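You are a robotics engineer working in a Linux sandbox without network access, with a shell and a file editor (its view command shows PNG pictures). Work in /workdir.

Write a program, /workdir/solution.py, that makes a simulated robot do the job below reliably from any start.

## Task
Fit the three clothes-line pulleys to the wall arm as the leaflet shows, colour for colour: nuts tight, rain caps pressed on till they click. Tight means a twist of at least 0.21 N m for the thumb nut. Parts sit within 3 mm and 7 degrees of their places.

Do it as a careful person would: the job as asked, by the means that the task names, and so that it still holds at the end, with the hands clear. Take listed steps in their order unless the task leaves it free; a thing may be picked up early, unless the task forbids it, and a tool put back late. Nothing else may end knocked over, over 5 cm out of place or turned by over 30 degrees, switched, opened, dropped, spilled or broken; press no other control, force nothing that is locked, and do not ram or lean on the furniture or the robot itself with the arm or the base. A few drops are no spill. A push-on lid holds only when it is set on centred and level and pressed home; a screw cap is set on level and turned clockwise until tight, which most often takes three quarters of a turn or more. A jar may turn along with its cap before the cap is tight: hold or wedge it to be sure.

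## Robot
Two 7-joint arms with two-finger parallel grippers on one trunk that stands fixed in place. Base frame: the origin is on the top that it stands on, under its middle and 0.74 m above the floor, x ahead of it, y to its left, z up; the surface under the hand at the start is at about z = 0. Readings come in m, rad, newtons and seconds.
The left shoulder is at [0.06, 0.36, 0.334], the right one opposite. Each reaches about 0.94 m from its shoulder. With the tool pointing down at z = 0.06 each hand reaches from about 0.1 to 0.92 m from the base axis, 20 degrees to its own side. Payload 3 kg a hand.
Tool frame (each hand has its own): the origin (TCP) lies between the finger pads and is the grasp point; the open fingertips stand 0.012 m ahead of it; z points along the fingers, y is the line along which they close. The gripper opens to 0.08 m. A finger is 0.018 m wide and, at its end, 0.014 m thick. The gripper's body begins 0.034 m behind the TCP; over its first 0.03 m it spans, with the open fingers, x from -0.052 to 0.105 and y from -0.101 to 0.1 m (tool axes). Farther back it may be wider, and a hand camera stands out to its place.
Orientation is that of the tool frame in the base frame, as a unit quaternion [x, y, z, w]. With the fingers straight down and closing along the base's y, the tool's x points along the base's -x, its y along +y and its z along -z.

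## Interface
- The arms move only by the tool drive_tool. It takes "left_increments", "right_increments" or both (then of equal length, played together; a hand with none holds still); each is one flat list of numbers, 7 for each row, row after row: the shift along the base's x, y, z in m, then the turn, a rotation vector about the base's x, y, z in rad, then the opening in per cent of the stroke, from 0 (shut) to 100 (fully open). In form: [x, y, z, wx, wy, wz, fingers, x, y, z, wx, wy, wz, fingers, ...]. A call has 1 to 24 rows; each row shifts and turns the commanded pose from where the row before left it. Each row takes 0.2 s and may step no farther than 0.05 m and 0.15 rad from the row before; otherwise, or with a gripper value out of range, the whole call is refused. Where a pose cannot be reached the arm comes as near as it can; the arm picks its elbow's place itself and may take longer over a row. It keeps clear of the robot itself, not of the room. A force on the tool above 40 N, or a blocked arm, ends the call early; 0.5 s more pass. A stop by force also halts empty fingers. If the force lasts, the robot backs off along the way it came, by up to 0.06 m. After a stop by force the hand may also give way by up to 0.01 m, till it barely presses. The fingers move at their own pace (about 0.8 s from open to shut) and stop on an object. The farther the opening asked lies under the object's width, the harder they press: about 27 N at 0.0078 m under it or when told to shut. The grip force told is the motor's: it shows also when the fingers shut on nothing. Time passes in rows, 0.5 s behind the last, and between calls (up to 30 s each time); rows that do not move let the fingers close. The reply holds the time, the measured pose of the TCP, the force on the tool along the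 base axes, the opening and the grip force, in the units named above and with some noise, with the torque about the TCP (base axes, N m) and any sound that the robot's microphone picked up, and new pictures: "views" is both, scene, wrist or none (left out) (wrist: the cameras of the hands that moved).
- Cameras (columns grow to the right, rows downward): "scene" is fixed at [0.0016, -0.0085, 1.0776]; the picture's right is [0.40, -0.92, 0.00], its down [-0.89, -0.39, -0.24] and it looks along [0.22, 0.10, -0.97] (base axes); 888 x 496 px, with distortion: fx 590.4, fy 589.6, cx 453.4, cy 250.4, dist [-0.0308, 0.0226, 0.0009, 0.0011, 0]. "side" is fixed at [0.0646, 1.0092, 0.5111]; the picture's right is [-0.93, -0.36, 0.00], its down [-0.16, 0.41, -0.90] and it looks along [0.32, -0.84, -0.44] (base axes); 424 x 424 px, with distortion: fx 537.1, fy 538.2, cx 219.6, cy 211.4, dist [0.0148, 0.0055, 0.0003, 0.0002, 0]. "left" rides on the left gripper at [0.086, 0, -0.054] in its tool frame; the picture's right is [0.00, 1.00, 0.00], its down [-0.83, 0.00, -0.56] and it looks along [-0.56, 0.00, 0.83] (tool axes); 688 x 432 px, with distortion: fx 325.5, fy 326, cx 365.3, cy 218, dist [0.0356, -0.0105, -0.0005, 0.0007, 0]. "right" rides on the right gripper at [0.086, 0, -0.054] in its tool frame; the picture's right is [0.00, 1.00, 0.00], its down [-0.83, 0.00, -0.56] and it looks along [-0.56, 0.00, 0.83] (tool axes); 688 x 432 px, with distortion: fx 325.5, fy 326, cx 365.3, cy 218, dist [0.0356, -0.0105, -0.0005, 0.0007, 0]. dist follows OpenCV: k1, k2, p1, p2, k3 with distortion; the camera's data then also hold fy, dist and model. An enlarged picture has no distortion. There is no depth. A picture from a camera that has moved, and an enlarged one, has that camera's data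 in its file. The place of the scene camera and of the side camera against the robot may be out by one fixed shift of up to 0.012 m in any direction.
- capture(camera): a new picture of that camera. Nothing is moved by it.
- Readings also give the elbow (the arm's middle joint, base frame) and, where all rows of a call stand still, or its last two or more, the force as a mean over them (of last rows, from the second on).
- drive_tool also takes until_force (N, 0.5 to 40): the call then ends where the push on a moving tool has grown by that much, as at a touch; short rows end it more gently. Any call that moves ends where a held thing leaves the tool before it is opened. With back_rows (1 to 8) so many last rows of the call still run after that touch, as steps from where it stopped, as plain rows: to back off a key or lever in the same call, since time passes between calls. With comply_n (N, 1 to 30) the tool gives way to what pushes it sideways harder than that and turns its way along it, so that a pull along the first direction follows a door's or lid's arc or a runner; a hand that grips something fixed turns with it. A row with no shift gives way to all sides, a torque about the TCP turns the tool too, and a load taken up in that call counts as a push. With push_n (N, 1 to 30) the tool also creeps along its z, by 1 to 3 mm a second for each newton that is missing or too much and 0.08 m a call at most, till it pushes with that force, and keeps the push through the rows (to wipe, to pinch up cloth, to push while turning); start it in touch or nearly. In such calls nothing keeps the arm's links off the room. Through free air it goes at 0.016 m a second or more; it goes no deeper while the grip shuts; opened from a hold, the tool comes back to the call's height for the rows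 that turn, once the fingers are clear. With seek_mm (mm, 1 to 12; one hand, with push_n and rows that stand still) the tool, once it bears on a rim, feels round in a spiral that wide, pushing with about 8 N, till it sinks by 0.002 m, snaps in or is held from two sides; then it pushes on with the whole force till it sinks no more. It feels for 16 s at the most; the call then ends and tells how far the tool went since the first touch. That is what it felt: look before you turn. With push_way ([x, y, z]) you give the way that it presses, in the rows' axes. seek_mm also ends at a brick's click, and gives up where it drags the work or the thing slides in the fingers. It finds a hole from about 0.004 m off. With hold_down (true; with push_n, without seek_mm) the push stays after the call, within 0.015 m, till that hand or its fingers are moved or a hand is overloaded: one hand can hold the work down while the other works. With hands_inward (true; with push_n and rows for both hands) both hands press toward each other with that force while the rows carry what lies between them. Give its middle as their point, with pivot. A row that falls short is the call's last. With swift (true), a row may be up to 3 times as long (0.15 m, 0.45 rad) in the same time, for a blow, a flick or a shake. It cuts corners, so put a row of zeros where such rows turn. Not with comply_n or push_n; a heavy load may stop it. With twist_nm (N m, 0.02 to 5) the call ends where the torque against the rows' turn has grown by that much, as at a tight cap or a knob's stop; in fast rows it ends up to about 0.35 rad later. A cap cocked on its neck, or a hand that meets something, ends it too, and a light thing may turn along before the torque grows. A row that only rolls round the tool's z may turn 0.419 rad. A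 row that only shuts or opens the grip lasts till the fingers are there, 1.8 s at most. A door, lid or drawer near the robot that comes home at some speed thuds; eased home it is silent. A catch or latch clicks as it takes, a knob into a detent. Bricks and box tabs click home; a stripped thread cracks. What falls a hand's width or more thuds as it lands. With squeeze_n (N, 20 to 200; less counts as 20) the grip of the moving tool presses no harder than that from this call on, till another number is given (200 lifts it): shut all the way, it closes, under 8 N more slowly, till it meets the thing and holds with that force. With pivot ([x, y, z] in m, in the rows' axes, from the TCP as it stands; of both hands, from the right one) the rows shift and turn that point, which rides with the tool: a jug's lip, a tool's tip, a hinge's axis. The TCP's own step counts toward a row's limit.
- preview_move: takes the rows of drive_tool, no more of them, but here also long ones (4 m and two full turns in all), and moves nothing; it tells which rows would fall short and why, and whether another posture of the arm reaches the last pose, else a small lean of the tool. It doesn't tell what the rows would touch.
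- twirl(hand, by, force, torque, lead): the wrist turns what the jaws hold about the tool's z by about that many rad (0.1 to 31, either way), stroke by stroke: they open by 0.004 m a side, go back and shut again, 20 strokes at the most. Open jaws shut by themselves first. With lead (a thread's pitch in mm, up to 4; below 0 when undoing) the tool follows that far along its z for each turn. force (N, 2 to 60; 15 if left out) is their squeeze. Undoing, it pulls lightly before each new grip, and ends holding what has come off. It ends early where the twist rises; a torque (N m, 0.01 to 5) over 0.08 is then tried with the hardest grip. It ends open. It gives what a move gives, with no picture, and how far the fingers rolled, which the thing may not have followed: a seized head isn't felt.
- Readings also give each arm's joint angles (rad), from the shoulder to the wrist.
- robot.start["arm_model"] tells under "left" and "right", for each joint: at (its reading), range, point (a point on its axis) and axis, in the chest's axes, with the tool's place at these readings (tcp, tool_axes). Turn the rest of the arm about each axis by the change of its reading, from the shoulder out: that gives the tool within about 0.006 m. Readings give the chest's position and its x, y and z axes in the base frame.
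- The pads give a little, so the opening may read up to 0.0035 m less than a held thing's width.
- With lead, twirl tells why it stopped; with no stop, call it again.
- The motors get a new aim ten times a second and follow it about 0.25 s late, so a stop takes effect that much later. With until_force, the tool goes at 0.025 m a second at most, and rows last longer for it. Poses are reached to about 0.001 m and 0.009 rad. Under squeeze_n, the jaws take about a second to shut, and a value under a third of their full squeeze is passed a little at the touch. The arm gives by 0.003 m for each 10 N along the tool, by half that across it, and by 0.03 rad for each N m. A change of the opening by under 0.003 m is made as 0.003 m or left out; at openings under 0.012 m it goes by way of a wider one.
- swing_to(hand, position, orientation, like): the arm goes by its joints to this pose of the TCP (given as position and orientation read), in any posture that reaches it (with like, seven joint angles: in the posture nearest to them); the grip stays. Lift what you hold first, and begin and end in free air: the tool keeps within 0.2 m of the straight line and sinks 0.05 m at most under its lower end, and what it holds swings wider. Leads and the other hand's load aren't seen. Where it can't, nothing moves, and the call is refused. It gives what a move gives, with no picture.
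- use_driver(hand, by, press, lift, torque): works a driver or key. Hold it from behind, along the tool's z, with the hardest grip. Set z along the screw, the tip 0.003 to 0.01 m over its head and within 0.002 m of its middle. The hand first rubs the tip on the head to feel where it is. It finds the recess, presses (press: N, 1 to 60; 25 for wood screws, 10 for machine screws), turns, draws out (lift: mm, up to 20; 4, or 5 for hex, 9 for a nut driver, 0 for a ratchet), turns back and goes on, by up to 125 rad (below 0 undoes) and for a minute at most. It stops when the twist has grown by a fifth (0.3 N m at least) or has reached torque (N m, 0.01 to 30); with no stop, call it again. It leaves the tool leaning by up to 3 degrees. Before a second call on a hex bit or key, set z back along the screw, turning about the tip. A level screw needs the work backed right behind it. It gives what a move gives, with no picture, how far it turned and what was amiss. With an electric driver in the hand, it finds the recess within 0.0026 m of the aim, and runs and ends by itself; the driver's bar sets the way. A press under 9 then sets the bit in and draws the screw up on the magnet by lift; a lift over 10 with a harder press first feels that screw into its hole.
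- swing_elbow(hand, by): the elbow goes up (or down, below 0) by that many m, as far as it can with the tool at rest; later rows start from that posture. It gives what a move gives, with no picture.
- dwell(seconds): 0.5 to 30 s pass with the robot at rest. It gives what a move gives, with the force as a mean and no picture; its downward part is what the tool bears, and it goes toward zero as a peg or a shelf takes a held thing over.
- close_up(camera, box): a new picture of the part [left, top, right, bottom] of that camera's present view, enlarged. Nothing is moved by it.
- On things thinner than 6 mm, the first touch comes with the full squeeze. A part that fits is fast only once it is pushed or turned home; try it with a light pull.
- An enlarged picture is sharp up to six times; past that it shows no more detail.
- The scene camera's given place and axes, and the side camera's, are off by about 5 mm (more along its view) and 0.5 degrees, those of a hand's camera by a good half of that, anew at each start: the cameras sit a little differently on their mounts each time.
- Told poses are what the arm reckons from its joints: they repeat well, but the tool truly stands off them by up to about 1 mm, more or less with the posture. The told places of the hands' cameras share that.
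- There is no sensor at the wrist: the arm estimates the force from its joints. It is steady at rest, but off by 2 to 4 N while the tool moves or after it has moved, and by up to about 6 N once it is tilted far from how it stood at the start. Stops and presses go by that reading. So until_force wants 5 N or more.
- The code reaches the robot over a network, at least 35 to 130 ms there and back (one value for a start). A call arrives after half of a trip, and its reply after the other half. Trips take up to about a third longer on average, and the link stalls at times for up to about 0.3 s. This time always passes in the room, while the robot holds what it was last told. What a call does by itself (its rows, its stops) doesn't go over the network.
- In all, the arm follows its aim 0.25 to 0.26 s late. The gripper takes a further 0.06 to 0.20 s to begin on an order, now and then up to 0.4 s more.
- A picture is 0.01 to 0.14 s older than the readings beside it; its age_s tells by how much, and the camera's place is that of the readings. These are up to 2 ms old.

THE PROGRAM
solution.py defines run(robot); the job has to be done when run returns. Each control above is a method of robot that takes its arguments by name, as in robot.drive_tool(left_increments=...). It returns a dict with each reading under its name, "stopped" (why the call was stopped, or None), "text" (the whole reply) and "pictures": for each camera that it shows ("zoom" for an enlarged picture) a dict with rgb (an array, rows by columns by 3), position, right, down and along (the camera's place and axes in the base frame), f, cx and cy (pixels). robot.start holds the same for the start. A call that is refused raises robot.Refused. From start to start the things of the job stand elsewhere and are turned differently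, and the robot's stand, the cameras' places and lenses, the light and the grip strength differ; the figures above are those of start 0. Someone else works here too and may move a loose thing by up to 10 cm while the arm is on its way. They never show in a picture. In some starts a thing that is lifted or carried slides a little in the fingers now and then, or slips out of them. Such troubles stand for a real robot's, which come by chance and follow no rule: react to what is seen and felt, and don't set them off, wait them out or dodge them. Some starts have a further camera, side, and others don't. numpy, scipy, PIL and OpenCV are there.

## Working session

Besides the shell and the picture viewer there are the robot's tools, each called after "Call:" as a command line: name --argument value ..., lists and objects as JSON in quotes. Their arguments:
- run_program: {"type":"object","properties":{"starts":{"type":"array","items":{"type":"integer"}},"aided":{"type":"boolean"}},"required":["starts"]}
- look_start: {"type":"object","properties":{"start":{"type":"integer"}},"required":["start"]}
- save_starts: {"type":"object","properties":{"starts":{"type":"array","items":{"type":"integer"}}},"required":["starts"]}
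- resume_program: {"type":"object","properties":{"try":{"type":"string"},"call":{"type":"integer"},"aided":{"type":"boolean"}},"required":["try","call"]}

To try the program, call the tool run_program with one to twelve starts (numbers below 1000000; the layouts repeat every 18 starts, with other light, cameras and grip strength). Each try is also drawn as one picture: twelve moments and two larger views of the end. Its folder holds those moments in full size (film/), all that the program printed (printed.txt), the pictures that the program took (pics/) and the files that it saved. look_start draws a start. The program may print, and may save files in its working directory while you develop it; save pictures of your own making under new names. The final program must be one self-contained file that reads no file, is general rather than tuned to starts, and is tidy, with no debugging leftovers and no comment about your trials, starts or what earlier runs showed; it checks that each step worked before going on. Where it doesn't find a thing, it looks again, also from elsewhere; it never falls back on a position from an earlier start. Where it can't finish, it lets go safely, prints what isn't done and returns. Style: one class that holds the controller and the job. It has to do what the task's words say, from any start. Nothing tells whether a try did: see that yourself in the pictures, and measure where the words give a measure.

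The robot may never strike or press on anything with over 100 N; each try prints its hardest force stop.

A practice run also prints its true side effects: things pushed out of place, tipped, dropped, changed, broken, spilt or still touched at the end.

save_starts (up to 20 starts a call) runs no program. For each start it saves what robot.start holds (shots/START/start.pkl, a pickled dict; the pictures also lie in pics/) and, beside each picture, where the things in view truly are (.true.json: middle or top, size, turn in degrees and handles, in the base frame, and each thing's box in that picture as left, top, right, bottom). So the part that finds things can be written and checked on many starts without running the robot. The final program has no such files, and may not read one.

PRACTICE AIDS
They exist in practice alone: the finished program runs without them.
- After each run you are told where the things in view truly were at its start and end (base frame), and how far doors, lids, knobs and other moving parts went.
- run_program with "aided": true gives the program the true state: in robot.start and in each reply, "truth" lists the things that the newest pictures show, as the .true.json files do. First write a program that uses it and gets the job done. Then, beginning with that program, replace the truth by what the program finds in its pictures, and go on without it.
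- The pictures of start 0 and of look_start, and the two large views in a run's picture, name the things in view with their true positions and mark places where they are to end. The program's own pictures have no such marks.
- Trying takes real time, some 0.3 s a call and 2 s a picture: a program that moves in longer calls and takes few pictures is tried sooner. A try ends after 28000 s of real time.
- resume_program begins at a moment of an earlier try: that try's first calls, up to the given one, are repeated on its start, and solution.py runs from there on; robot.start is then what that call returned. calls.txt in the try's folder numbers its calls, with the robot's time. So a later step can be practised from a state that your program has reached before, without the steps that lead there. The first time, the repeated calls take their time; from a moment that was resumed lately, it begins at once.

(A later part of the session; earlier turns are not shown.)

```bash
cd /workdir; ls; wc -l src/*.py; cat dev/build.sh; cat dev/x/exp.py
```

```text
dev
pics
runs
shots
solution.py
src
start0
  388 src/a_core.py
  122 src/b_models.py
  106 src/c_arms.py
  726 src/d_job.py
 1342 total
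#!/bin/bash
# usage: build.sh [final | experiment.py]
cd /workdir
cat src/a_core.py src/b_models.py src/c_arms.py src/d_job.py > solution.py
if [ "$1" != final ]; then cat dev/hook.py $1 >> solution.py; fi
python3 -c "import solution" && wc -l solution.py
STATE='/workdir/runs/033_start58/state_213.pkl'
def experiment(f):
    f.make_fast(GUARD,2);f.begun=None;f.unclear=[];print([len(s) for s in f.stacks])
```

```bash
cd /workdir; sed -n 1,420p src/d_job.py
```

```text
# ---------------------------------------------------------------- the job

TIGHT = 0.3  # N m; the leaflet's 0.21 and the play of the reading
PRESS = 30  # N
LEANS = np.radians([0, 10, 20, 30, 35, 40, 45, 50, -15, -30])
RIGHTING_LEANS = np.radians([50, 45, 40])
OUTLOOKS = {"left": [(0.32, 0.33), (0.32, 0.12), (0.32, 0.52)], "right": [(0.32, -0.17), (0.32, -0.33), (0.32, 0.0)]}


class Mishap(Exception):
    """Something went wrong that another attempt may put right."""


class Stuck(Exception):
    """The job can't be finished."""


def turns(period):
    return [flat(0, 0, 0, yaw) for yaw in np.arange(0, 2 * np.pi - 0.01, period)]


class PulleyFitter:
    def __init__(self, robot):
        self.robot = robot
        self.readings, self.tool = {}, {}
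        self.note(robot.start)
        self.aim = dict(self.tool)
        self.lens = {hand: make_view(robot.start["pictures"][hand]) for hand in SIDE}
        self.mount = {hand: np.eye(4) for hand in SIDE}
        self.opening = {hand: OPEN for hand in SIDE}
        self.working = "right"  # the other hand keeps out of its way
        self.clicked = False
        self.arm = self.leaflet = self.colours = None
        self.trays, self.loose = [], []
        self.stacks = [[], [], []]  # for each stud, the kinds of the parts that are home on it
        self.carried = None  # the part in the working hand
        self.begun = None  # the stud that may have a part on it that isn't home yet
        self.unclear = []  # places that have to be looked at again
        self.mistakes = []  # (rest, place) where a closer look showed no such part

    # ------------------------------------------------------------ moving

    def note(self, reply):
        self.readings.update(reply)
        for hand in SIDE:
            if hand + "_position" in reply:
                self.tool[hand] = frame(reply[hand + "_position"], Rotation.from_quat(reply[hand + "_orientation"]).as_matrix())

    def gap(self, hand):
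        return self.readings[hand + "_finger_gap"]

    def force(self, hand):
        return np.array(self.readings[hand + "_contact_force"])

    def rows(self, hand, poses):
        """Increments, in the robot's four decimals, that lead through the poses, and where they end."""
        aim, rows = self.aim[hand], []
        for pose in poses:
            step = np.round([*(pose[:3, 3] - aim[:3, 3]), *rotvec(pose[:3, :3] @ aim[:3, :3].T)], 4)
            aim = frame(aim[:3, 3] + step[:3], turned(step[3:]) @ aim[:3, :3])
            rows += [*step.tolist(), 100 * self.opening[hand] / OPEN]
        return {hand + "_increments": rows}, aim

    def drive(self, hand, poses, rest=1, **options):
        """Takes the tool through the poses. Gives the reason if it didn't get there."""
        poses = poses + (poses[-1:] or [self.aim[hand]]) * rest
        for first in range(0, len(poses), 24):
            rows, aim = self.rows(hand, poses[first:first + 24])
            reply = self.robot.drive_tool(**rows, **options)
            self.note(reply)
            self.clicked |= "snap" in reply["text"]
            give = 2 * MM + 0.4 * MM * np.linalg.norm(self.force(hand))
            astray = apart(aim, self.tool[hand], give, 0.04)
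            self.aim[hand] = self.tool[hand] if reply["stopped"] or astray else aim
            if reply["stopped"]:
                return reply["stopped"]
            if apart(aim, self.tool[hand], give + 8 * MM, 0.1) or (astray and first + 24 < len(poses)):
                return "the %s arm fell short" % hand
        return None

    def move(self, hand, poses):
        stopped = self.drive(hand, poses)
        if stopped:
            raise Mishap(stopped)

    def move_to(self, hand, goal):
        self.move(hand, straight(self.aim[hand], goal, 0.025))

    def feel_down(self, hand, goal, force, step=2 * MM):
        """Goes straight to the goal, but stops at a touch. Tells whether it did."""
        return self.drive(hand, straight(self.aim[hand], goal, step), until_force=force) is not None

    def work_down(self, hand, goal, centre, force, twist):
        """Pushes on toward the goal with a twist to and fro about an upright line, which eases a part in.
        Tells whether it came to push with that force."""
        start = self.aim[hand]
        twists = itertools.cycle(twist * np.array([0.5, 1, 0.5, 0, -0.5, -1, -0.5, 0]))
        poses = [frame(centre, spin(2, angle)) @ frame(-centre) @ shifted(start, share * (goal - start)[:3, 3])
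                 for share, angle in zip(np.linspace(0, 1, 25)[1:], twists)]
        return self.drive(hand, poses, rest=0, until_force=force) is not None

    def lift(self, hand, z=CLEAR_HEIGHT):
        self.drive(hand, straight(self.aim[hand], raised(self.aim[hand], z), 0.02))

    def set_fingers(self, hand, opening, **options):
        self.opening[hand] = min(opening, OPEN)
        self.drive(hand, [], rest=2, **options)

    def route(self, hand, goal):
        """The lowest way to the goal that is clear of things and within the joints' range."""
        start, cloud, options = self.aim[hand], self.cloud(), []
        for z in CLEAR_HEIGHT + np.array([0, 0.04, 0.08, 0.13, 0.2]):
            a, b = raised(start, z), raised(goal, z)
            across = polar_path(hand, a, b)
            margin = min(min(clearance(pose, OPEN, cloud), 0.2 * joint_room(hand, pose)) for pose in across)
            up, down = (straight(p, q, 0.025) if abs(p[2, 3] - q[2, 3]) > MM else [] for p, q in ((start, a), (b, goal)))
            options.append((margin, up + across + down))
            if margin > 0.012:
                break
        return max(options, key=lambda option: option[0])[1]

    def take_turn(self, hand):
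        if self.working != hand:
            self.park(self.working)
            self.working = hand

    def travel(self, hand, goal):
        self.take_turn(hand)
        self.move(hand, self.route(hand, goal))

    def park(self, hand):
        self.move(hand, self.route(hand, from_polar(hand, (0.5 * SIDE[hand], 0.39, 0.33, 0, 0.25))))

    def untwist(self, hand):
        """Swings the arm back into its usual posture if its wrist has turned over."""
        if abs(self.readings[hand + "_joint angles"][4]) > 1.55:
            self.lift(hand, 0.2)
            pose = from_polar(hand, (to_polar(hand, self.tool[hand])[0], 0.42, 0.25, 0, 0.25))
            self.note(self.robot.swing_to(hand=hand, position=pose[:3, 3].tolist(), like=list(self.robot.start[hand + "_joint angles"]),
                                          orientation=Rotation.from_matrix(pose[:3, :3]).as_quat().tolist()))
            self.aim[hand] = self.tool[hand]

    def reaches(self, hand, pose):
        """Asks the robot whether it can come down to a pose."""
        poses = self.route(hand, raised(pose)) + [pose]
        rows, _ = self.rows(hand, poses[::-(len(poses) // 24 + 1)][::-1])
        return "fall short" not in self.robot.preview_move(**rows)["text"]

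    # ------------------------------------------------------------ what stands on the table

    def fitted(self):
        return [(kind.shape, x * MM, kind.seat) for x, stack in zip(STUDS, self.stacks) for kind in stack]

    def assembly(self):
        return join([(WALL_ARM, 0, 0)] + self.fitted())

    def on_stud(self, stud, z, arm=None):
        return (self.arm if arm is None else arm) @ flat(STUDS[stud] * MM, 0, z)

    def cloud(self):
        """Points on everything that the hands must keep off."""
        points = [TRUNK] + [carry(part.pose, part.kind.skin) for part in self.loose] + [carry(tray, TRAY_SKIN) for tray in self.trays]
        if self.leaflet is not None:
            points.append(carry(self.leaflet, SHEET_SKIN))
        if self.arm is not None:
            points.append(carry(self.arm, WALL_ARM_SKIN))
            points += [carry(self.on_stud(stud, kind.seat), kind.skin) for stud, stack in enumerate(self.stacks) for kind in stack]
        return np.vstack(points)

    def floor_at(self, point):
        inside = (np.all(np.abs(carry(invert(tray), point)[:2]) < TRAY_HALF) for tray in self.trays)
        return TRAY_FLOOR if any(inside) else 0.0

    # ------------------------------------------------------------ looking

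    def look(self, hand, points=None):
        """A picture from the hand's camera; with points, an enlarged one that holds them."""
        if points is None:
            picture = self.robot.capture(camera=hand)["pictures"][hand]
        else:
            whole = self.lens[hand]
            whole.pose = self.tool[hand] @ CAMERA @ self.mount[hand]
            pixels, size = project(whole, points), np.array(whole.rgb.shape[1::-1])
            half = size / 2 * np.clip(((np.ptp(pixels, axis=0) + 20) / size).max(), 0.17, 0.99)
            middle = np.clip((pixels.min(0) + pixels.max(0)) / 2, half, size - half)
            box = [int(edge) for edge in (*(middle - half), *(middle + half))]
            picture = self.robot.close_up(camera=hand, box=box)["pictures"]["zoom"]
        view = make_view(picture, self.mount[hand])
        self.tool[hand] = view.pose @ invert(CAMERA @ self.mount[hand])
        view.screens = [(finger_shapes(self.gap(hand))[1], self.tool[hand])]
        return view

    def go_overhead(self, hand, x, y):
        """Holds the camera high over a place, looking down."""
        poses = [pose_at((x, y, 0.395), CAMERA[:3, 3], 0, lean) for lean in np.radians([34, 42, 50])]
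        self.travel(hand, next((pose for pose in poses if joint_room(hand, pose) > 0.1), poses[-1]))

    def go_over_stud(self, hand, stud):
        above = self.on_stud(stud, 0.12)
        poses = [hand_pose(above[:3, 3], yaw_of(above) + turn, lean) for turn in (np.pi / 2, -np.pi / 2) for lean in (0.17, 0.45)]
        self.travel(hand, easiest(hand, poses, OPEN, self.cloud())[1])

    def spot_tray(self, view):
        poses = [flat(*view.pose[:2, 3]) @ turn for turn in turns(np.radians(3))[:60]]
        pose, share = locate(TRAY, poses, [view], (0.15, 0.24, 0), 4 * MM, ROOM_FREEDOM, keep=6)
        if share < 0.45:
            return None
        self.trays = [tray for tray in self.trays if np.linalg.norm(tray[:2, 3] - pose[:2, 3]) > 0.18] + [levelled(pose)]
        return self.trays[-1]

    def find_arm(self, hand):
        """Looks for the wall arm from above, till it is seen from straight over it."""
        for place in [(0.32, 0.12) if self.arm is None else self.arm[:2, 3], *OUTLOOKS[hand]]:
            for _ in range(3):
                self.go_overhead(hand, *place)
                poses = [flat(*place) @ turn for turn in turns(np.radians(2.5))]
                pose, share = locate(self.assembly(), poses, [self.look(hand)], (0.2, 0.27, 0), 4 * MM, ROOM_FREEDOM, keep=6)
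                if share < 0.42:
                    break
                if np.linalg.norm(pose[:2, 3] - place) < 0.06:
                    self.arm = levelled(pose)
                    return
                place = pose[:2, 3]
        raise Stuck("the wall arm is not to be seen")

    def read_leaflet(self, hand):
        for aside in (0, 0.06, -0.06, 0.15, -0.15):
            y = (self.arm if self.leaflet is None else self.leaflet)[1, 3] + aside
            self.travel(hand, hand_pose((0.45, y, 0.32), 0, np.radians(-5)))
            poses = [flat(0.52, y, 0, yaw) for yaw in np.radians(np.arange(-24, 25, 1.5))]
            pose, share = locate(LEAFLET, poses, [self.look(hand)], (0.14, 0.25, 0), 4 * MM, ROOM_FREEDOM, keep=6)
            if share > 0.6:
                self.leaflet = levelled(pose)
                self.colours = read_plan(self.look(hand, carry(pose, PLAN_PANEL[::20, ::20].reshape(-1, 3))), pose)
                if self.colours:
                    return
        raise Stuck("the leaflet can't be read")

    def calibrate(self, hand):
        """Finds how the camera really sits on the hand, from the fingers and the level wall arm."""
        edges, body = finger_shapes(OPEN)
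        for stud in (1, 2, 0):
            self.go_over_stud(hand, stud)
            fingers = [carry(self.tool[hand], edges.points[edges.points[:, 1] * side > 0]) for side in SIDE.values()]
            beam = carry(self.on_stud(stud, 0), [(x, 0, z) for x in (-0.075, 0.075) for z in (BEAM_TOP, STUD_TOP)])
            views = [self.look(hand, points) for points in (None, *fingers, beam)]
            tool, screens = self.tool[hand], views[0].screens
            for view in views:
                view.screens = []

            def remount(correction):
                for view in views:
                    view.pose = correction @ view.pose

            seen, finger_share = locate(edges, [tool], views, [0.012] * 3, 0.8 * MM, [4 * MM] * 3 + [0.008] * 3)
            remount(tool @ invert(seen))
            arms = [self.arm @ flat(0, 0, 0, yaw) for yaw in (0, -0.015, 0.015)]
            arm, arm_share = locate(self.assembly(), arms, views, (0.012, 0.012, 3 * MM), 1.5 * MM, [3 * MM] * 3 + [0.01] * 3, screens)
            if min(finger_share, arm_share) < 0.45:
                self.find_arm(hand)
                continue
            level = turned(np.cross(arm[:3, 2], UP))
            remount(frame(tool[:3, 3] - level @ tool[:3, 3], level))
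            seen, _ = fit(edges, tool, views, [MM] * 3 + [1e-5, 1e-5, 0.005], (0.6 * MM, 0.4 * MM, 0.3 * MM))
            remount(tool @ invert(seen))
            self.mount[hand] = invert(tool @ CAMERA) @ views[0].pose
            for view in views:
                view.screens = screens
            return self.measure_arm(views[::3])
        raise Stuck("the %s camera can't make out the wall arm" % hand)

    def measure_arm(self, views, others=()):
        """Where the wall arm is seen in close views: first with all that is on it, then by its own edges."""
        arms = [self.arm @ flat(0, 0, -MM, yaw) for yaw in (0, -0.02, 0.02, -0.045, 0.045)]
        arm, share = locate(self.assembly(), arms, views, (8 * MM, 8 * MM, 0), 1.2 * MM, LEVEL_FREEDOM, others)
        if share < 0.45:
            raise Mishap("the wall arm is not where it was")
        screens = [*others, *((shape, arm @ flat(x, 0, z)) for shape, x, z in self.fitted())]
        arm, _ = fit(WALL_ARM, arm, views, [0.7 * MM, 0.7 * MM, 0.3 * MM, 1e-4, 1e-4, 0.005], (0.7 * MM, 0.4 * MM, 0.3 * MM), screens)
        self.arm = levelled(arm)
        return arm

    def spot_parts(self, view, middle, half):
        """Replaces what is known of the loose parts in an area by what the view shows.
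        Parts of the kind that is needed next are also looked for lying."""
        def inside(pose, margin):
            return np.all(np.abs(pose[:2, 3] - middle) < np.array(half) - margin)

        self.loose = [part for part in self.loose if not (inside(part.pose, 0.035) and in_sight(view, part.pose[None, :3, 3])[0])]
        seen = []
        for size, kind in enumerate((PULLEY, GUARD, NUT, BUSH, CAP)):
            for rest in kind.rests if kind is self.next_kind() else kind.rests[:1]:
                poses = [flat(*middle, 2 * MM, yaw) @ rest.pose for yaw in rest.yaws]
                for pose, share in candidates(rest.shape, poses, [view], (*half, 0), 1.5 * MM, rest.freedom, keep=10):
                    place = pose @ invert(rest.pose)
                    share -= 0.1 * rest.upset + 0.15 * sum(rest is taken and not apart(place, at, 8 * MM, 1) for taken, at in self.mistakes)
                    if share > 0.38 and inside(place, 0.015) and abs(place[2, 3] - 2 * MM) < 9 * MM:
                        place = levelled(place, self.floor_at(place[:3, 3]))
                        part = Bag(kind=kind, rest=rest, place=place, pose=place @ rest.pose, doubtful=share < 0.48,
                                   colour=colour_of(view, kind, pose))
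                        seen.append(((part.doubtful, size, -share), part))
        for _, part in sorted(seen, key=lambda ranked: ranked[0]):
            self.add_part(part)

    def add_part(self, new):
        """Notes a loose part, unless its place is taken."""
        taken = [(part.kind.shape, part.pose) for part in self.loose] + [(self.assembly(), self.arm), (POSTS, np.eye(4))]
        points = carry(new.pose, new.kind.skin)
        if (all(distance(shape, carry(invert(pose), points)).min() > -MM for shape, pose in taken)
                and all(np.linalg.norm(new.place[:2, 3] - part.place[:2, 3]) > 0.014 for part in self.loose)):
            self.loose.append(new)

    def scan(self, hand, x, y):
        """Looks for the loose parts round a place."""
        self.opening[hand] = OPEN
        self.go_overhead(hand, x, y)
        for middle in np.array([(x - 0.075, y), (x + 0.075, y)]):
            half = (0.115, 0.17)
            corners = [(*(middle + np.multiply(half, signs)), 0.0) for signs in itertools.product((-0.9, 0.9), repeat=2)]
            self.spot_parts(self.look(hand, corners), middle, half)

    def survey(self):
        for hand in SIDE:
            self.lift(hand, 0.34)
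        self.find_arm("left")
        self.read_leaflet("left")
        for hand in SIDE:
            self.calibrate(hand)
            for x, y in OUTLOOKS[hand]:
                self.go_overhead(hand, x, y)
                tray = self.spot_tray(self.look(hand))
                if tray is not None:
                    self.scan(hand, *tray[:2, 3])
                    break

    # ------------------------------------------------------------ taking a part

    def hands_for(self, pose):
        return sorted(SIDE, key=lambda hand: np.linalg.norm(pose[:2, 3] - SHOULDER[hand][:2]))

    def plan_put(self, hand, kind, stud, held, cloud):
        poses = [self.on_stud(stud, kind.lowered) @ turn @ invert(held) for turn in turns(kind.period)]
        return easiest(hand, poses, min(OPEN, kind.width + 0.008), cloud)

    def plans(self, part, stud):
        """Ways to take a part to a stud, or to turn it upright, as (cost, hand, its pose in the hand, the grasp)."""
        kind, rest, cloud, plans = part.kind, part.rest, self.cloud(), []
        top = carry(rest.pose, kind.skin)[:, 2].max()
        ways = list(itertools.product(RIGHTING_LEANS, (0, 5 * MM, 0.01)) if rest.upset else itertools.product(LEANS, [0]))
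        for rank, hand in enumerate(self.hands_for(part.pose)):
            for lean, higher in ways:
                cost = 3 * rank + 4 * part.doubtful + 300 * higher + (10 - 4 * lean if rest.upset else 1.2 * abs(lean))
                pad = carry(rest.pose, kind.grip * UP)
                pad[2] = max(pad[2], 8.5 * MM * np.cos(lean) + 9 * MM * abs(np.sin(lean)) + 1.5 * MM) + higher
                if sum(plan[0] < cost + 0.3 for plan in plans) >= 3 or (higher and pad[2] > top):
                    continue
                grasp = pose_at(pad, PAD, -np.pi / 2, lean)
                held = invert(grasp) @ rest.pose
                poses = [part.place @ turn @ grasp for turn in turns(2 * np.pi if rest.on_side else kind.period)]
                pick_cost, grasp = easiest(hand, poses, min(OPEN, kind.width + 0.012), cloud)
                if pick_cost < np.inf:
                    cost += pick_cost + (0 if rest.upset else self.plan_put(hand, kind, stud, held, cloud)[0])
                    plans += [(cost, hand, held, grasp)] if cost < np.inf else []
        return plans

    def choose(self, kind, parts, studs):
        """The easiest way to bring one of the parts of this kind to one of the studs."""
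        options = []
        for part in parts:
            fitting = [stud for stud in studs if part.colour in (None, self.colours[stud])]
            if part.kind is kind and fitting:
                options += [(*plan, part, fitting[0]) for plan in self.plans(part, fitting[0])]
        for _, hand, held, grasp, part, stud in sorted(options, key=lambda option: option[0]):
            self.take_turn(hand)
            if self.reaches(hand, grasp):
                return Bag(hand=hand, held=held, grasp=grasp, part=part, stud=stud)
        return None

    def pick(self, plan):
        hand, part, kind, rest = plan.hand, plan.part, plan.part.kind, plan.part.rest
        self.opening[hand] = min(OPEN, kind.width + 0.012)
        self.travel(hand, shifted(plan.grasp, 0.04 * UP))
        expected = plan.grasp @ plan.held @ invert(rest.pose)
        view = self.look(hand, np.vstack([carry(part.pose, kind.skin) + shift for shift in lattice((0.012, 0.012, 0), 0.012)]))
        poses = [expected @ flat(0, 0, -MM, yaw) @ rest.pose for yaw in (0, -0.1, 0.1, -0.2, 0.2)[:len(rest.yaws)]]
        pose, share = locate(rest.shape, poses, [view], (0.012, 0.012, 0), MM, rest.freedom, [(self.assembly(), self.arm)])
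        self.loose = [other for other in self.loose if other is not part]
        if share < 0.4 or colour_of(view, kind, pose) != part.colour:
            self.mistakes.append((rest, part.place))
            raise Mishap("the %s is not where it was" % kind.name)
        grasp = levelled(pose @ invert(rest.pose), expected[2, 3]) @ rest.pose @ invert(plan.held)
        self.move_to(hand, shifted(grasp, 0.025 * UP))
        if self.feel_down(hand, grasp, 8, step=4 * MM):
            if self.tool[hand][2, 3] > grasp[2, 3] + 3 * MM:
                raise Mishap("the fingers met something on their way to the %s" % kind.name)
            self.move_to(hand, shifted(self.tool[hand], MM * UP))
        self.set_fingers(hand, 0, squeeze_n=30)
        self.check_hold(hand, kind)
        self.carried = Bag(kind=kind, held=plan.held)

    def check_hold(self, hand, kind):
        if self.gap(hand) < 0.01:
            self.carried = None
        if not -3.5 * MM < self.gap(hand) - kind.width < 2 * MM:
            raise Mishap("the %s is not between the fingers" % kind.name)

    def let_go(self, hand):
        """Takes the load off the hand, opens it a little and draws it up."""
        push = self.force(hand)[2]
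        if push > 5:
            self.drive(hand, [shifted(self.aim[hand], push * 0.3 * MM * UP)])
        if self.opening[hand] == 0:
            self.set_fingers(hand, self.gap(hand) + 0.01)
        self.carried = None
        self.lift(hand)

    def set_down(self, hand):
        """Stands the carried part on a free place, as upright as the hand can hold it."""
```

```bash
cd /workdir; sed -n 420,730p src/d_job.py
```

```text
        """Stands the carried part on a free place, as upright as the hand can hold it."""
        kind, held, cloud = self.carried.kind, self.carried.held, self.cloud()
        spots = lattice((0.11, 0.4), 0.02) + (0.33, self.arm[1, 3])
        free = cKDTree(cloud[:, :2]).query(spots)[0] - np.hypot(*kind.skin[:, :2].T).max()
        awkward = 0.01 / np.clip(free, 1e-6, 0.05) + 4 * np.abs(np.linalg.norm(spots - SHOULDER[hand][:2], axis=1) - 0.45)
        spots = [spots[i] for i in np.argsort(awkward)[:30:3] if free[i] > 0.01]
        upright = wrap(np.arctan2(held[0, 2], -held[2, 2]) + 1) - 1
        for lean in sorted(np.radians(np.arange(-40, 51, 5)), key=lambda lean: abs(lean - upright)):
            low = carry(hand_pose((0, 0, 0), 0, lean) @ held, kind.skin)[:, 2].min()
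            poses = [hand_pose((*spot, self.floor_at((*spot, 0)) - low), yaw, lean) for spot in spots for yaw in np.arange(12) * np.pi / 6]
            cost, goal = easiest(hand, poses or [self.aim[hand]], min(OPEN, kind.width + 0.01), cloud)
            if poses and cost < 4 and self.reaches(hand, goal):
                self.unclear.append(goal[:2, 3])
                self.travel(hand, shifted(goal, 0.025 * UP))
                self.feel_down(hand, shifted(goal, -6 * MM * UP), 6)
                return self.let_go(hand)
        raise Stuck("there is no place to set the %s down" % kind.name)

    # ------------------------------------------------------------ putting it on

    def measure_held(self, view, hand, kind, held):
        """The part's pose in the hand: it may have slid or swung between the pads."""
        swings = [frame(PAD) @ frame(axes=spin(1, angle)) @ frame(-PAD) for angle in np.radians(np.arange(-48, 49, 4))]
        rolls = [flat(0, 0, 0, yaw) for yaw in ((0, -0.17, 0.17) if kind is NUT else (0,))]
        freedom = [MM, 3 * MM, 3 * MM, 0.05, 0.01, 0.1 if kind is NUT else 0.02]
        found = []
        for half, tried in ((2 * MM, [np.eye(4)]), (0.01, swings)):
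            poses = [self.tool[hand] @ swing @ held @ roll for swing in tried for roll in rolls]
            found.append(locate(kind.shape, poses, [view], [half] * 3, MM, freedom))
        pose, share = found[1] if found[1][1] > found[0][1] + 0.08 else found[0]
        if share < 0.3:
            raise Mishap("the %s can't be made out in the fingers" % kind.name)
        return invert(self.tool[hand]) @ pose

    def put_pose(self, hand, stud):
        cost, pose = self.plan_put(hand, self.carried.kind, stud, self.carried.held, self.cloud())
        if cost == np.inf:
            raise Mishap("the %s sits too crooked in the fingers" % self.carried.kind.name)
        return pose

    def line_up(self, hand, stud):
        """Holds the carried part just over the stud, by sight. Gives the hand's pose that would
        have its foot on the table."""
        part, kind, hover = self.carried, self.carried.kind, STUD_TOP + 0.018
        self.travel(hand, shifted(self.put_pose(hand, stud), (hover - kind.lowered) * UP))
        for _ in range(6):
            self.check_hold(hand, kind)
            ends = [(x, y, BEAM_TOP) for x in (-0.04, 0.04) for y in (-0.02, 0.02)]
            close = self.look(hand, np.vstack([carry(self.tool[hand] @ part.held, kind.skin), carry(self.on_stud(stud, 0), ends)]))
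            part.held = self.measure_held(close, hand, kind, part.held)
            pose = self.tool[hand] @ part.held
            if tilt_of(pose) > 0.12:
                self.travel(hand, shifted(self.put_pose(hand, stud), (hover - kind.lowered) * UP))
                continue
            place = self.on_stud(stud, 0, self.measure_arm([self.look(hand), close], [(kind.shape, pose)]))
            turn = wrap(yaw_of(place) - yaw_of(pose), np.pi) if kind is GUARD else 0
            base = frame(place[:3, 3], spin(2, turn) @ turned(np.cross(pose[:3, 2], UP)) @ pose[:3, :3]) @ invert(part.held)
            if not apart(self.tool[hand], shifted(base, hover * UP), 3 * MM, 0.04):
                return base
            self.move_to(hand, shifted(base, hover * UP))
        raise Mishap("the %s won't line up with its stud" % kind.name)

    def thread_on(self, hand, kind, base):
        """Takes the carried part down its stud, feeling for the way where it catches. Tells whether it is on."""
        def foot():
            return self.tool[hand][2, 3] - base[2, 3]

        def down_to(height):
            return shifted(self.aim[hand], (base[2, 3] + height - self.aim[hand][2, 3]) * UP)

        entry = STUD_TOP - kind.mouth
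        self.move_to(hand, shifted(base, (STUD_TOP + 3 * MM) * UP))
        if kind is GUARD and self.feel_down(hand, down_to(entry + 3 * MM), 9, step=4 * MM):
            return False
        if self.feel_down(hand, down_to(entry - 5 * MM), 7, step=MM) and foot() > entry - 4 * MM:
            self.drive(hand, [], rest=2, push_n=8, seek_mm=3, push_way=[0, 0, -1])
            self.check_hold(hand, kind)
            if foot() > entry - 4 * MM:
                return False
        if kind is CAP and not self.clicked:
            self.feel_down(hand, down_to(kind.seat - 0.008), 28, step=MM)
        elif foot() > kind.lowered + MM:
            self.feel_down(hand, down_to(kind.lowered - 1.5 * MM), 9, step=2.5 * MM)
        if kind is GUARD and foot() > kind.seat + 2.5 * MM:
            self.work_down(hand, down_to(kind.seat - 1.5 * MM), (base @ self.carried.held)[:3, 3], 12, 0.05)
        self.check_hold(hand, kind)
        return kind is not GUARD or foot() < kind.seat + 2.5 * MM

    def put(self, hand, stud):
        for nudge in (0.2, 1.2, -0.8, 2.2, -1.8):
            base = self.line_up(hand, stud)
            if self.thread_on(hand, self.carried.kind, shifted(base, nudge * MM * unit(base[:3, 0] * (1, 1, 0)))):
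                return self.let_go(hand)
        raise Mishap("the %s won't go onto its stud" % self.carried.kind.name)

    def see_on_stud(self, hand, kind, stud):
        """The pose of a part on a stud, from the table under that stud; None if it isn't on it."""
        self.set_fingers(hand, OPEN)
        ends = [(x, y, z) for x in (-0.04, 0.04) for y in (-0.03, 0.03) for z in (BEAM_TOP, STUD_TOP + 0.015)]
        close = self.look(hand, carry(self.on_stud(stud, 0), ends))
        arm = self.measure_arm([self.look(hand), close], [(kind.shape, self.on_stud(stud, kind.lowered))])
        span = (STUD_TOP - kind.mouth - kind.seat) / 2
        poses = [self.on_stud(stud, kind.seat + span, arm) @ flat(0, 0, 0, yaw) for yaw in kind.rests[0].yaws]
        for askew in (0.05 if kind is GUARD else 0.01, 0.1):
            pose, share = locate(kind.shape, poses, [close], (MM, MM, span + 2 * MM), 0.8 * MM,
                                 [MM, MM, 3 * MM, askew, askew, 0.1], [(self.assembly(), arm)])
            pose = invert(self.on_stud(stud, 0, arm)) @ pose
            if share > 0.4 and np.linalg.norm(pose[:2, 3]) < 3 * MM:
                return pose
        return None

    # ------------------------------------------------------------ making it fast

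    def upright_hand(self, stud):
        """The hand for work that wants the fingers straight down over a stud."""
        def room(hand):
            bearing, radius = to_polar(hand, self.on_stud(stud, 0))[:2]
            return joint_room(hand, from_polar(hand, (bearing, radius, CLEAR_HEIGHT, -0.8 * SIDE[hand], 0)))
        return self.working if room(self.working) > 0.15 else max(SIDE, key=room)

    def press(self, kind, stud, foot):
        """Presses a part down with the flat fingertips, beside the stud. Tells whether it did so with full force."""
        hand = self.upright_hand(stud)
        gap = 0.0 if kind is CAP else 0.009 if kind is BUSH else 0.024
        top = self.on_stud(stud, kind.seat + kind.height)[:3, 3]
        cloud = self.cloud()
        cloud = cloud[np.linalg.norm(cloud[:, :2] - top[:2], axis=1) > 0.03]
        poses = [pose_at(top, FINGERTIP, yaw, 0) for yaw in np.radians(np.arange(0, 360, 15))]
        home = easiest(hand, poses, gap, cloud)[1]
        self.opening[hand] = gap
        self.travel(hand, raised(home))
        self.feel_down(hand, shifted(home, (foot - kind.seat + 2 * MM) * UP), 15, step=4 * MM)
        firm = self.work_down(hand, shifted(home, -0.018 * UP), top, PRESS, 0.25)
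        self.lift(hand)
        return firm

    def put_again(self, kind, stud, pose):
        """Takes a part that sits badly off its stud and puts it on anew."""
        place = self.on_stud(stud, 0) @ levelled(pose, pose[2, 3])
        part = Bag(kind=kind, rest=kind.rests[0], place=place, pose=place, doubtful=False, colour=None)
        plan = self.choose(kind, [part], [stud])
        if plan is None:
            raise Stuck("the %s sits badly and can't be reached" % kind.name)
        self.pick(plan)
        self.feel_down(plan.hand, raised(self.aim[plan.hand]), 15, step=4 * MM)
        self.put(plan.hand, stud)

    def twist_held(self, hand):
        """Turns a nut slowly on by one flat. Gives the twist that it withstood, or 0 if it went along."""
        torques, gaps = [], []
        for _ in range(14):
            self.drive(hand, [self.aim[hand] @ flat(0, 0, 0, 0.045)], rest=0)
            torques.append(self.readings[hand + "_wrist_torque"][2])
            gaps.append(self.gap(hand))
        return np.ptp(torques) if np.ptp(gaps) > 0.3 * MM else 0.0

    def screw_down(self, stud, foot):
        """Turns a nut clockwise, stroke by stroke. Tells whether it got tight."""
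        hand, loose = self.upright_hand(stud), NUT.width + 0.012
        bearing, radius = to_polar(hand, self.on_stud(stud, 0))[:2]

        def at(yaw, to_go):
            return from_polar(hand, (bearing, radius, NUT.seat + 0.0165 + max(0, to_go) * PITCH / (2 * np.pi), yaw, 0))

        def roll(start, end, step, to_go, lead):
            yaws = np.linspace(start, end, int(abs(end - start) / step) + 2)
            self.move(hand, [at(yaw, to_go + lead * (yaw - start)) for yaw in yaws])

        cloud = self.cloud()
        yaws = np.arange(-2.6, 2.61, 0.1) - 0.8 * SIDE[hand]
        usable = np.array([joint_room(hand, at(yaw, 0)) > 0.12 and clearance(at(yaw, 0), loose, cloud) > 2 * MM for yaw in yaws])
        yaws = max(np.split(yaws[usable], np.flatnonzero(np.diff(np.flatnonzero(usable)) > 1) + 1), key=len)
        if len(yaws) < 10:
            raise Stuck("there is no room to turn the thumb nut")
        first, stroke = yaws[-1], yaws[-1] - yaws[0]
        to_go, tight = (foot - NUT.seat) / PITCH * 2 * np.pi, False
        self.opening[hand] = loose
        self.travel(hand, raised(at(first, to_go)))
        self.feel_down(hand, at(first, to_go), 8, step=4 * MM)
        while not tight and to_go > -9:
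            self.set_fingers(hand, 0, squeeze_n=30)
            self.check_hold(hand, NUT)
            turn = min(stroke - 0.7, max(to_go + 1.5, 2.5)) if to_go < stroke else stroke
            roll(first, first - turn, 0.26, to_go, 1)
            to_go -= turn
            tight = to_go < 0 and self.twist_held(hand) > TIGHT
            self.set_fingers(hand, loose)
            if not tight:
                roll(to_polar(hand, self.aim[hand])[3], first, 0.38, to_go, 0)
        self.lift(hand)
        return tight

    def make_fast(self, kind, stud):
        """Gets a part that was let go on a stud all the way home. Tells whether it is on the stud."""
        tight, firm_presses = False, 0
        for _ in range(6):
            pose = self.see_on_stud(self.working, kind, stud)
            if pose is None:
                return False
            foot = carry(pose, kind.skin)[:, 2].max() - kind.height
            fast = {NUT: tight, CAP: self.clicked or firm_presses > 1, GUARD: abs(wrap(yaw_of(pose), np.pi)) < 0.05}
            if fast.get(kind, True) and foot < kind.seat + kind.slack + MM * firm_presses:
                self.stacks[stud].append(kind)
                return True
            if kind is NUT:
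                tight = self.screw_down(stud, foot)
            elif kind is GUARD:
                self.put_again(kind, stud, pose)
            else:
                firm_presses = min(2, firm_presses + self.press(kind, stud, foot))
        raise Stuck("the %s won't go home" % kind.name)

    # ------------------------------------------------------------ the steps

    def withdraw(self):
        """Gets the working hand clear, without dropping what it carries."""
        if self.carried:
            self.lift(self.working)
        else:
            self.let_go(self.working)
        self.untwist(self.working)

    def next_kind(self):
        return next((kind for kind in STEPS if any(kind not in stack for stack in self.stacks)), None)

    def put_right(self):
        """Deals with what an attempt that went wrong has left."""
        if self.begun is not None:
            self.find_arm(self.working)
        if self.carried:
            self.set_down(self.working)
            if self.begun is not None and self.stacks[self.begun][-1:] == [GUARD]:
                self.stacks[self.begun].pop()  # it may have left its slots, so it is checked again
            else:
                self.begun = None
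        if self.begun is not None:
            self.go_over_stud(self.working, self.begun)
            if not self.make_fast(STEPS[len(self.stacks[self.begun])], self.begun):
                self.unclear.append(self.on_stud(self.begun, 0)[:2, 3])
            self.begun = None
        while self.unclear:
            self.scan(self.working, *self.unclear[-1])
            self.unclear.pop()

    def search_for(self, kind, studs):
        for hand in sorted(SIDE, key=lambda hand: hand != self.working):
            for x, y in OUTLOOKS[hand]:
                self.scan(hand, x, y)
                plan = self.choose(kind, self.loose, studs)
                if plan:
                    return plan
        raise Stuck("no %s can be found and reached" % kind.name)

    def fit_parts(self, count):
        """Goes on, in the leaflet's order, till so many parts are home."""
        for _ in range(7):
            self.put_right()
            if sum(map(len, self.stacks)) >= count:
                return
            kind = self.next_kind()
            studs = [stud for stud, stack in enumerate(self.stacks) if kind not in stack]
            plan = self.choose(kind, self.loose, studs) or self.search_for(kind, studs)
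            self.unclear = [plan.part.place[:2, 3]]
            self.pick(plan)
            if plan.part.rest.upset:
                self.unclear = []
                continue
            self.begun, self.clicked = plan.stud, False
            self.put(plan.hand, plan.stud)
            if self.make_fast(kind, plan.stud):
                self.begun, self.unclear = None, []
        raise Stuck("too many attempts with one part")

    def persist(self, action, *arguments):
        for _ in range(10):
            try:
                return action(*arguments)
            except (Mishap, self.robot.Refused) as mishap:
                print("Trying again:", mishap)
                self.withdraw()
        raise Stuck("too many mishaps")

    def leave(self):
        """Ends with empty hands, clear of the work."""
        self.withdraw()
        if self.carried:
            self.set_down(self.working)
        self.park(self.working)

    def run(self):
        try:
            self.persist(self.survey)
            for done in range(len(STUDS) * len(STEPS)):
                self.persist(self.fit_parts, done + 1)
            print("All three pulleys are fitted.")
        except (Stuck, self.robot.Refused) as reason:
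            print("Not finished:", reason)
            for stud, stack in enumerate(self.stacks):
                print("Stud %d still lacks:" % (stud + 1), ", ".join(kind.name for kind in STEPS[len(stack):]) or "nothing")
        try:
            self.persist(self.leave)
        except (Stuck, self.robot.Refused) as reason:
            print("The hand could not be cleared:", reason)


def run(robot):
    PulleyFitter(robot).run()
```

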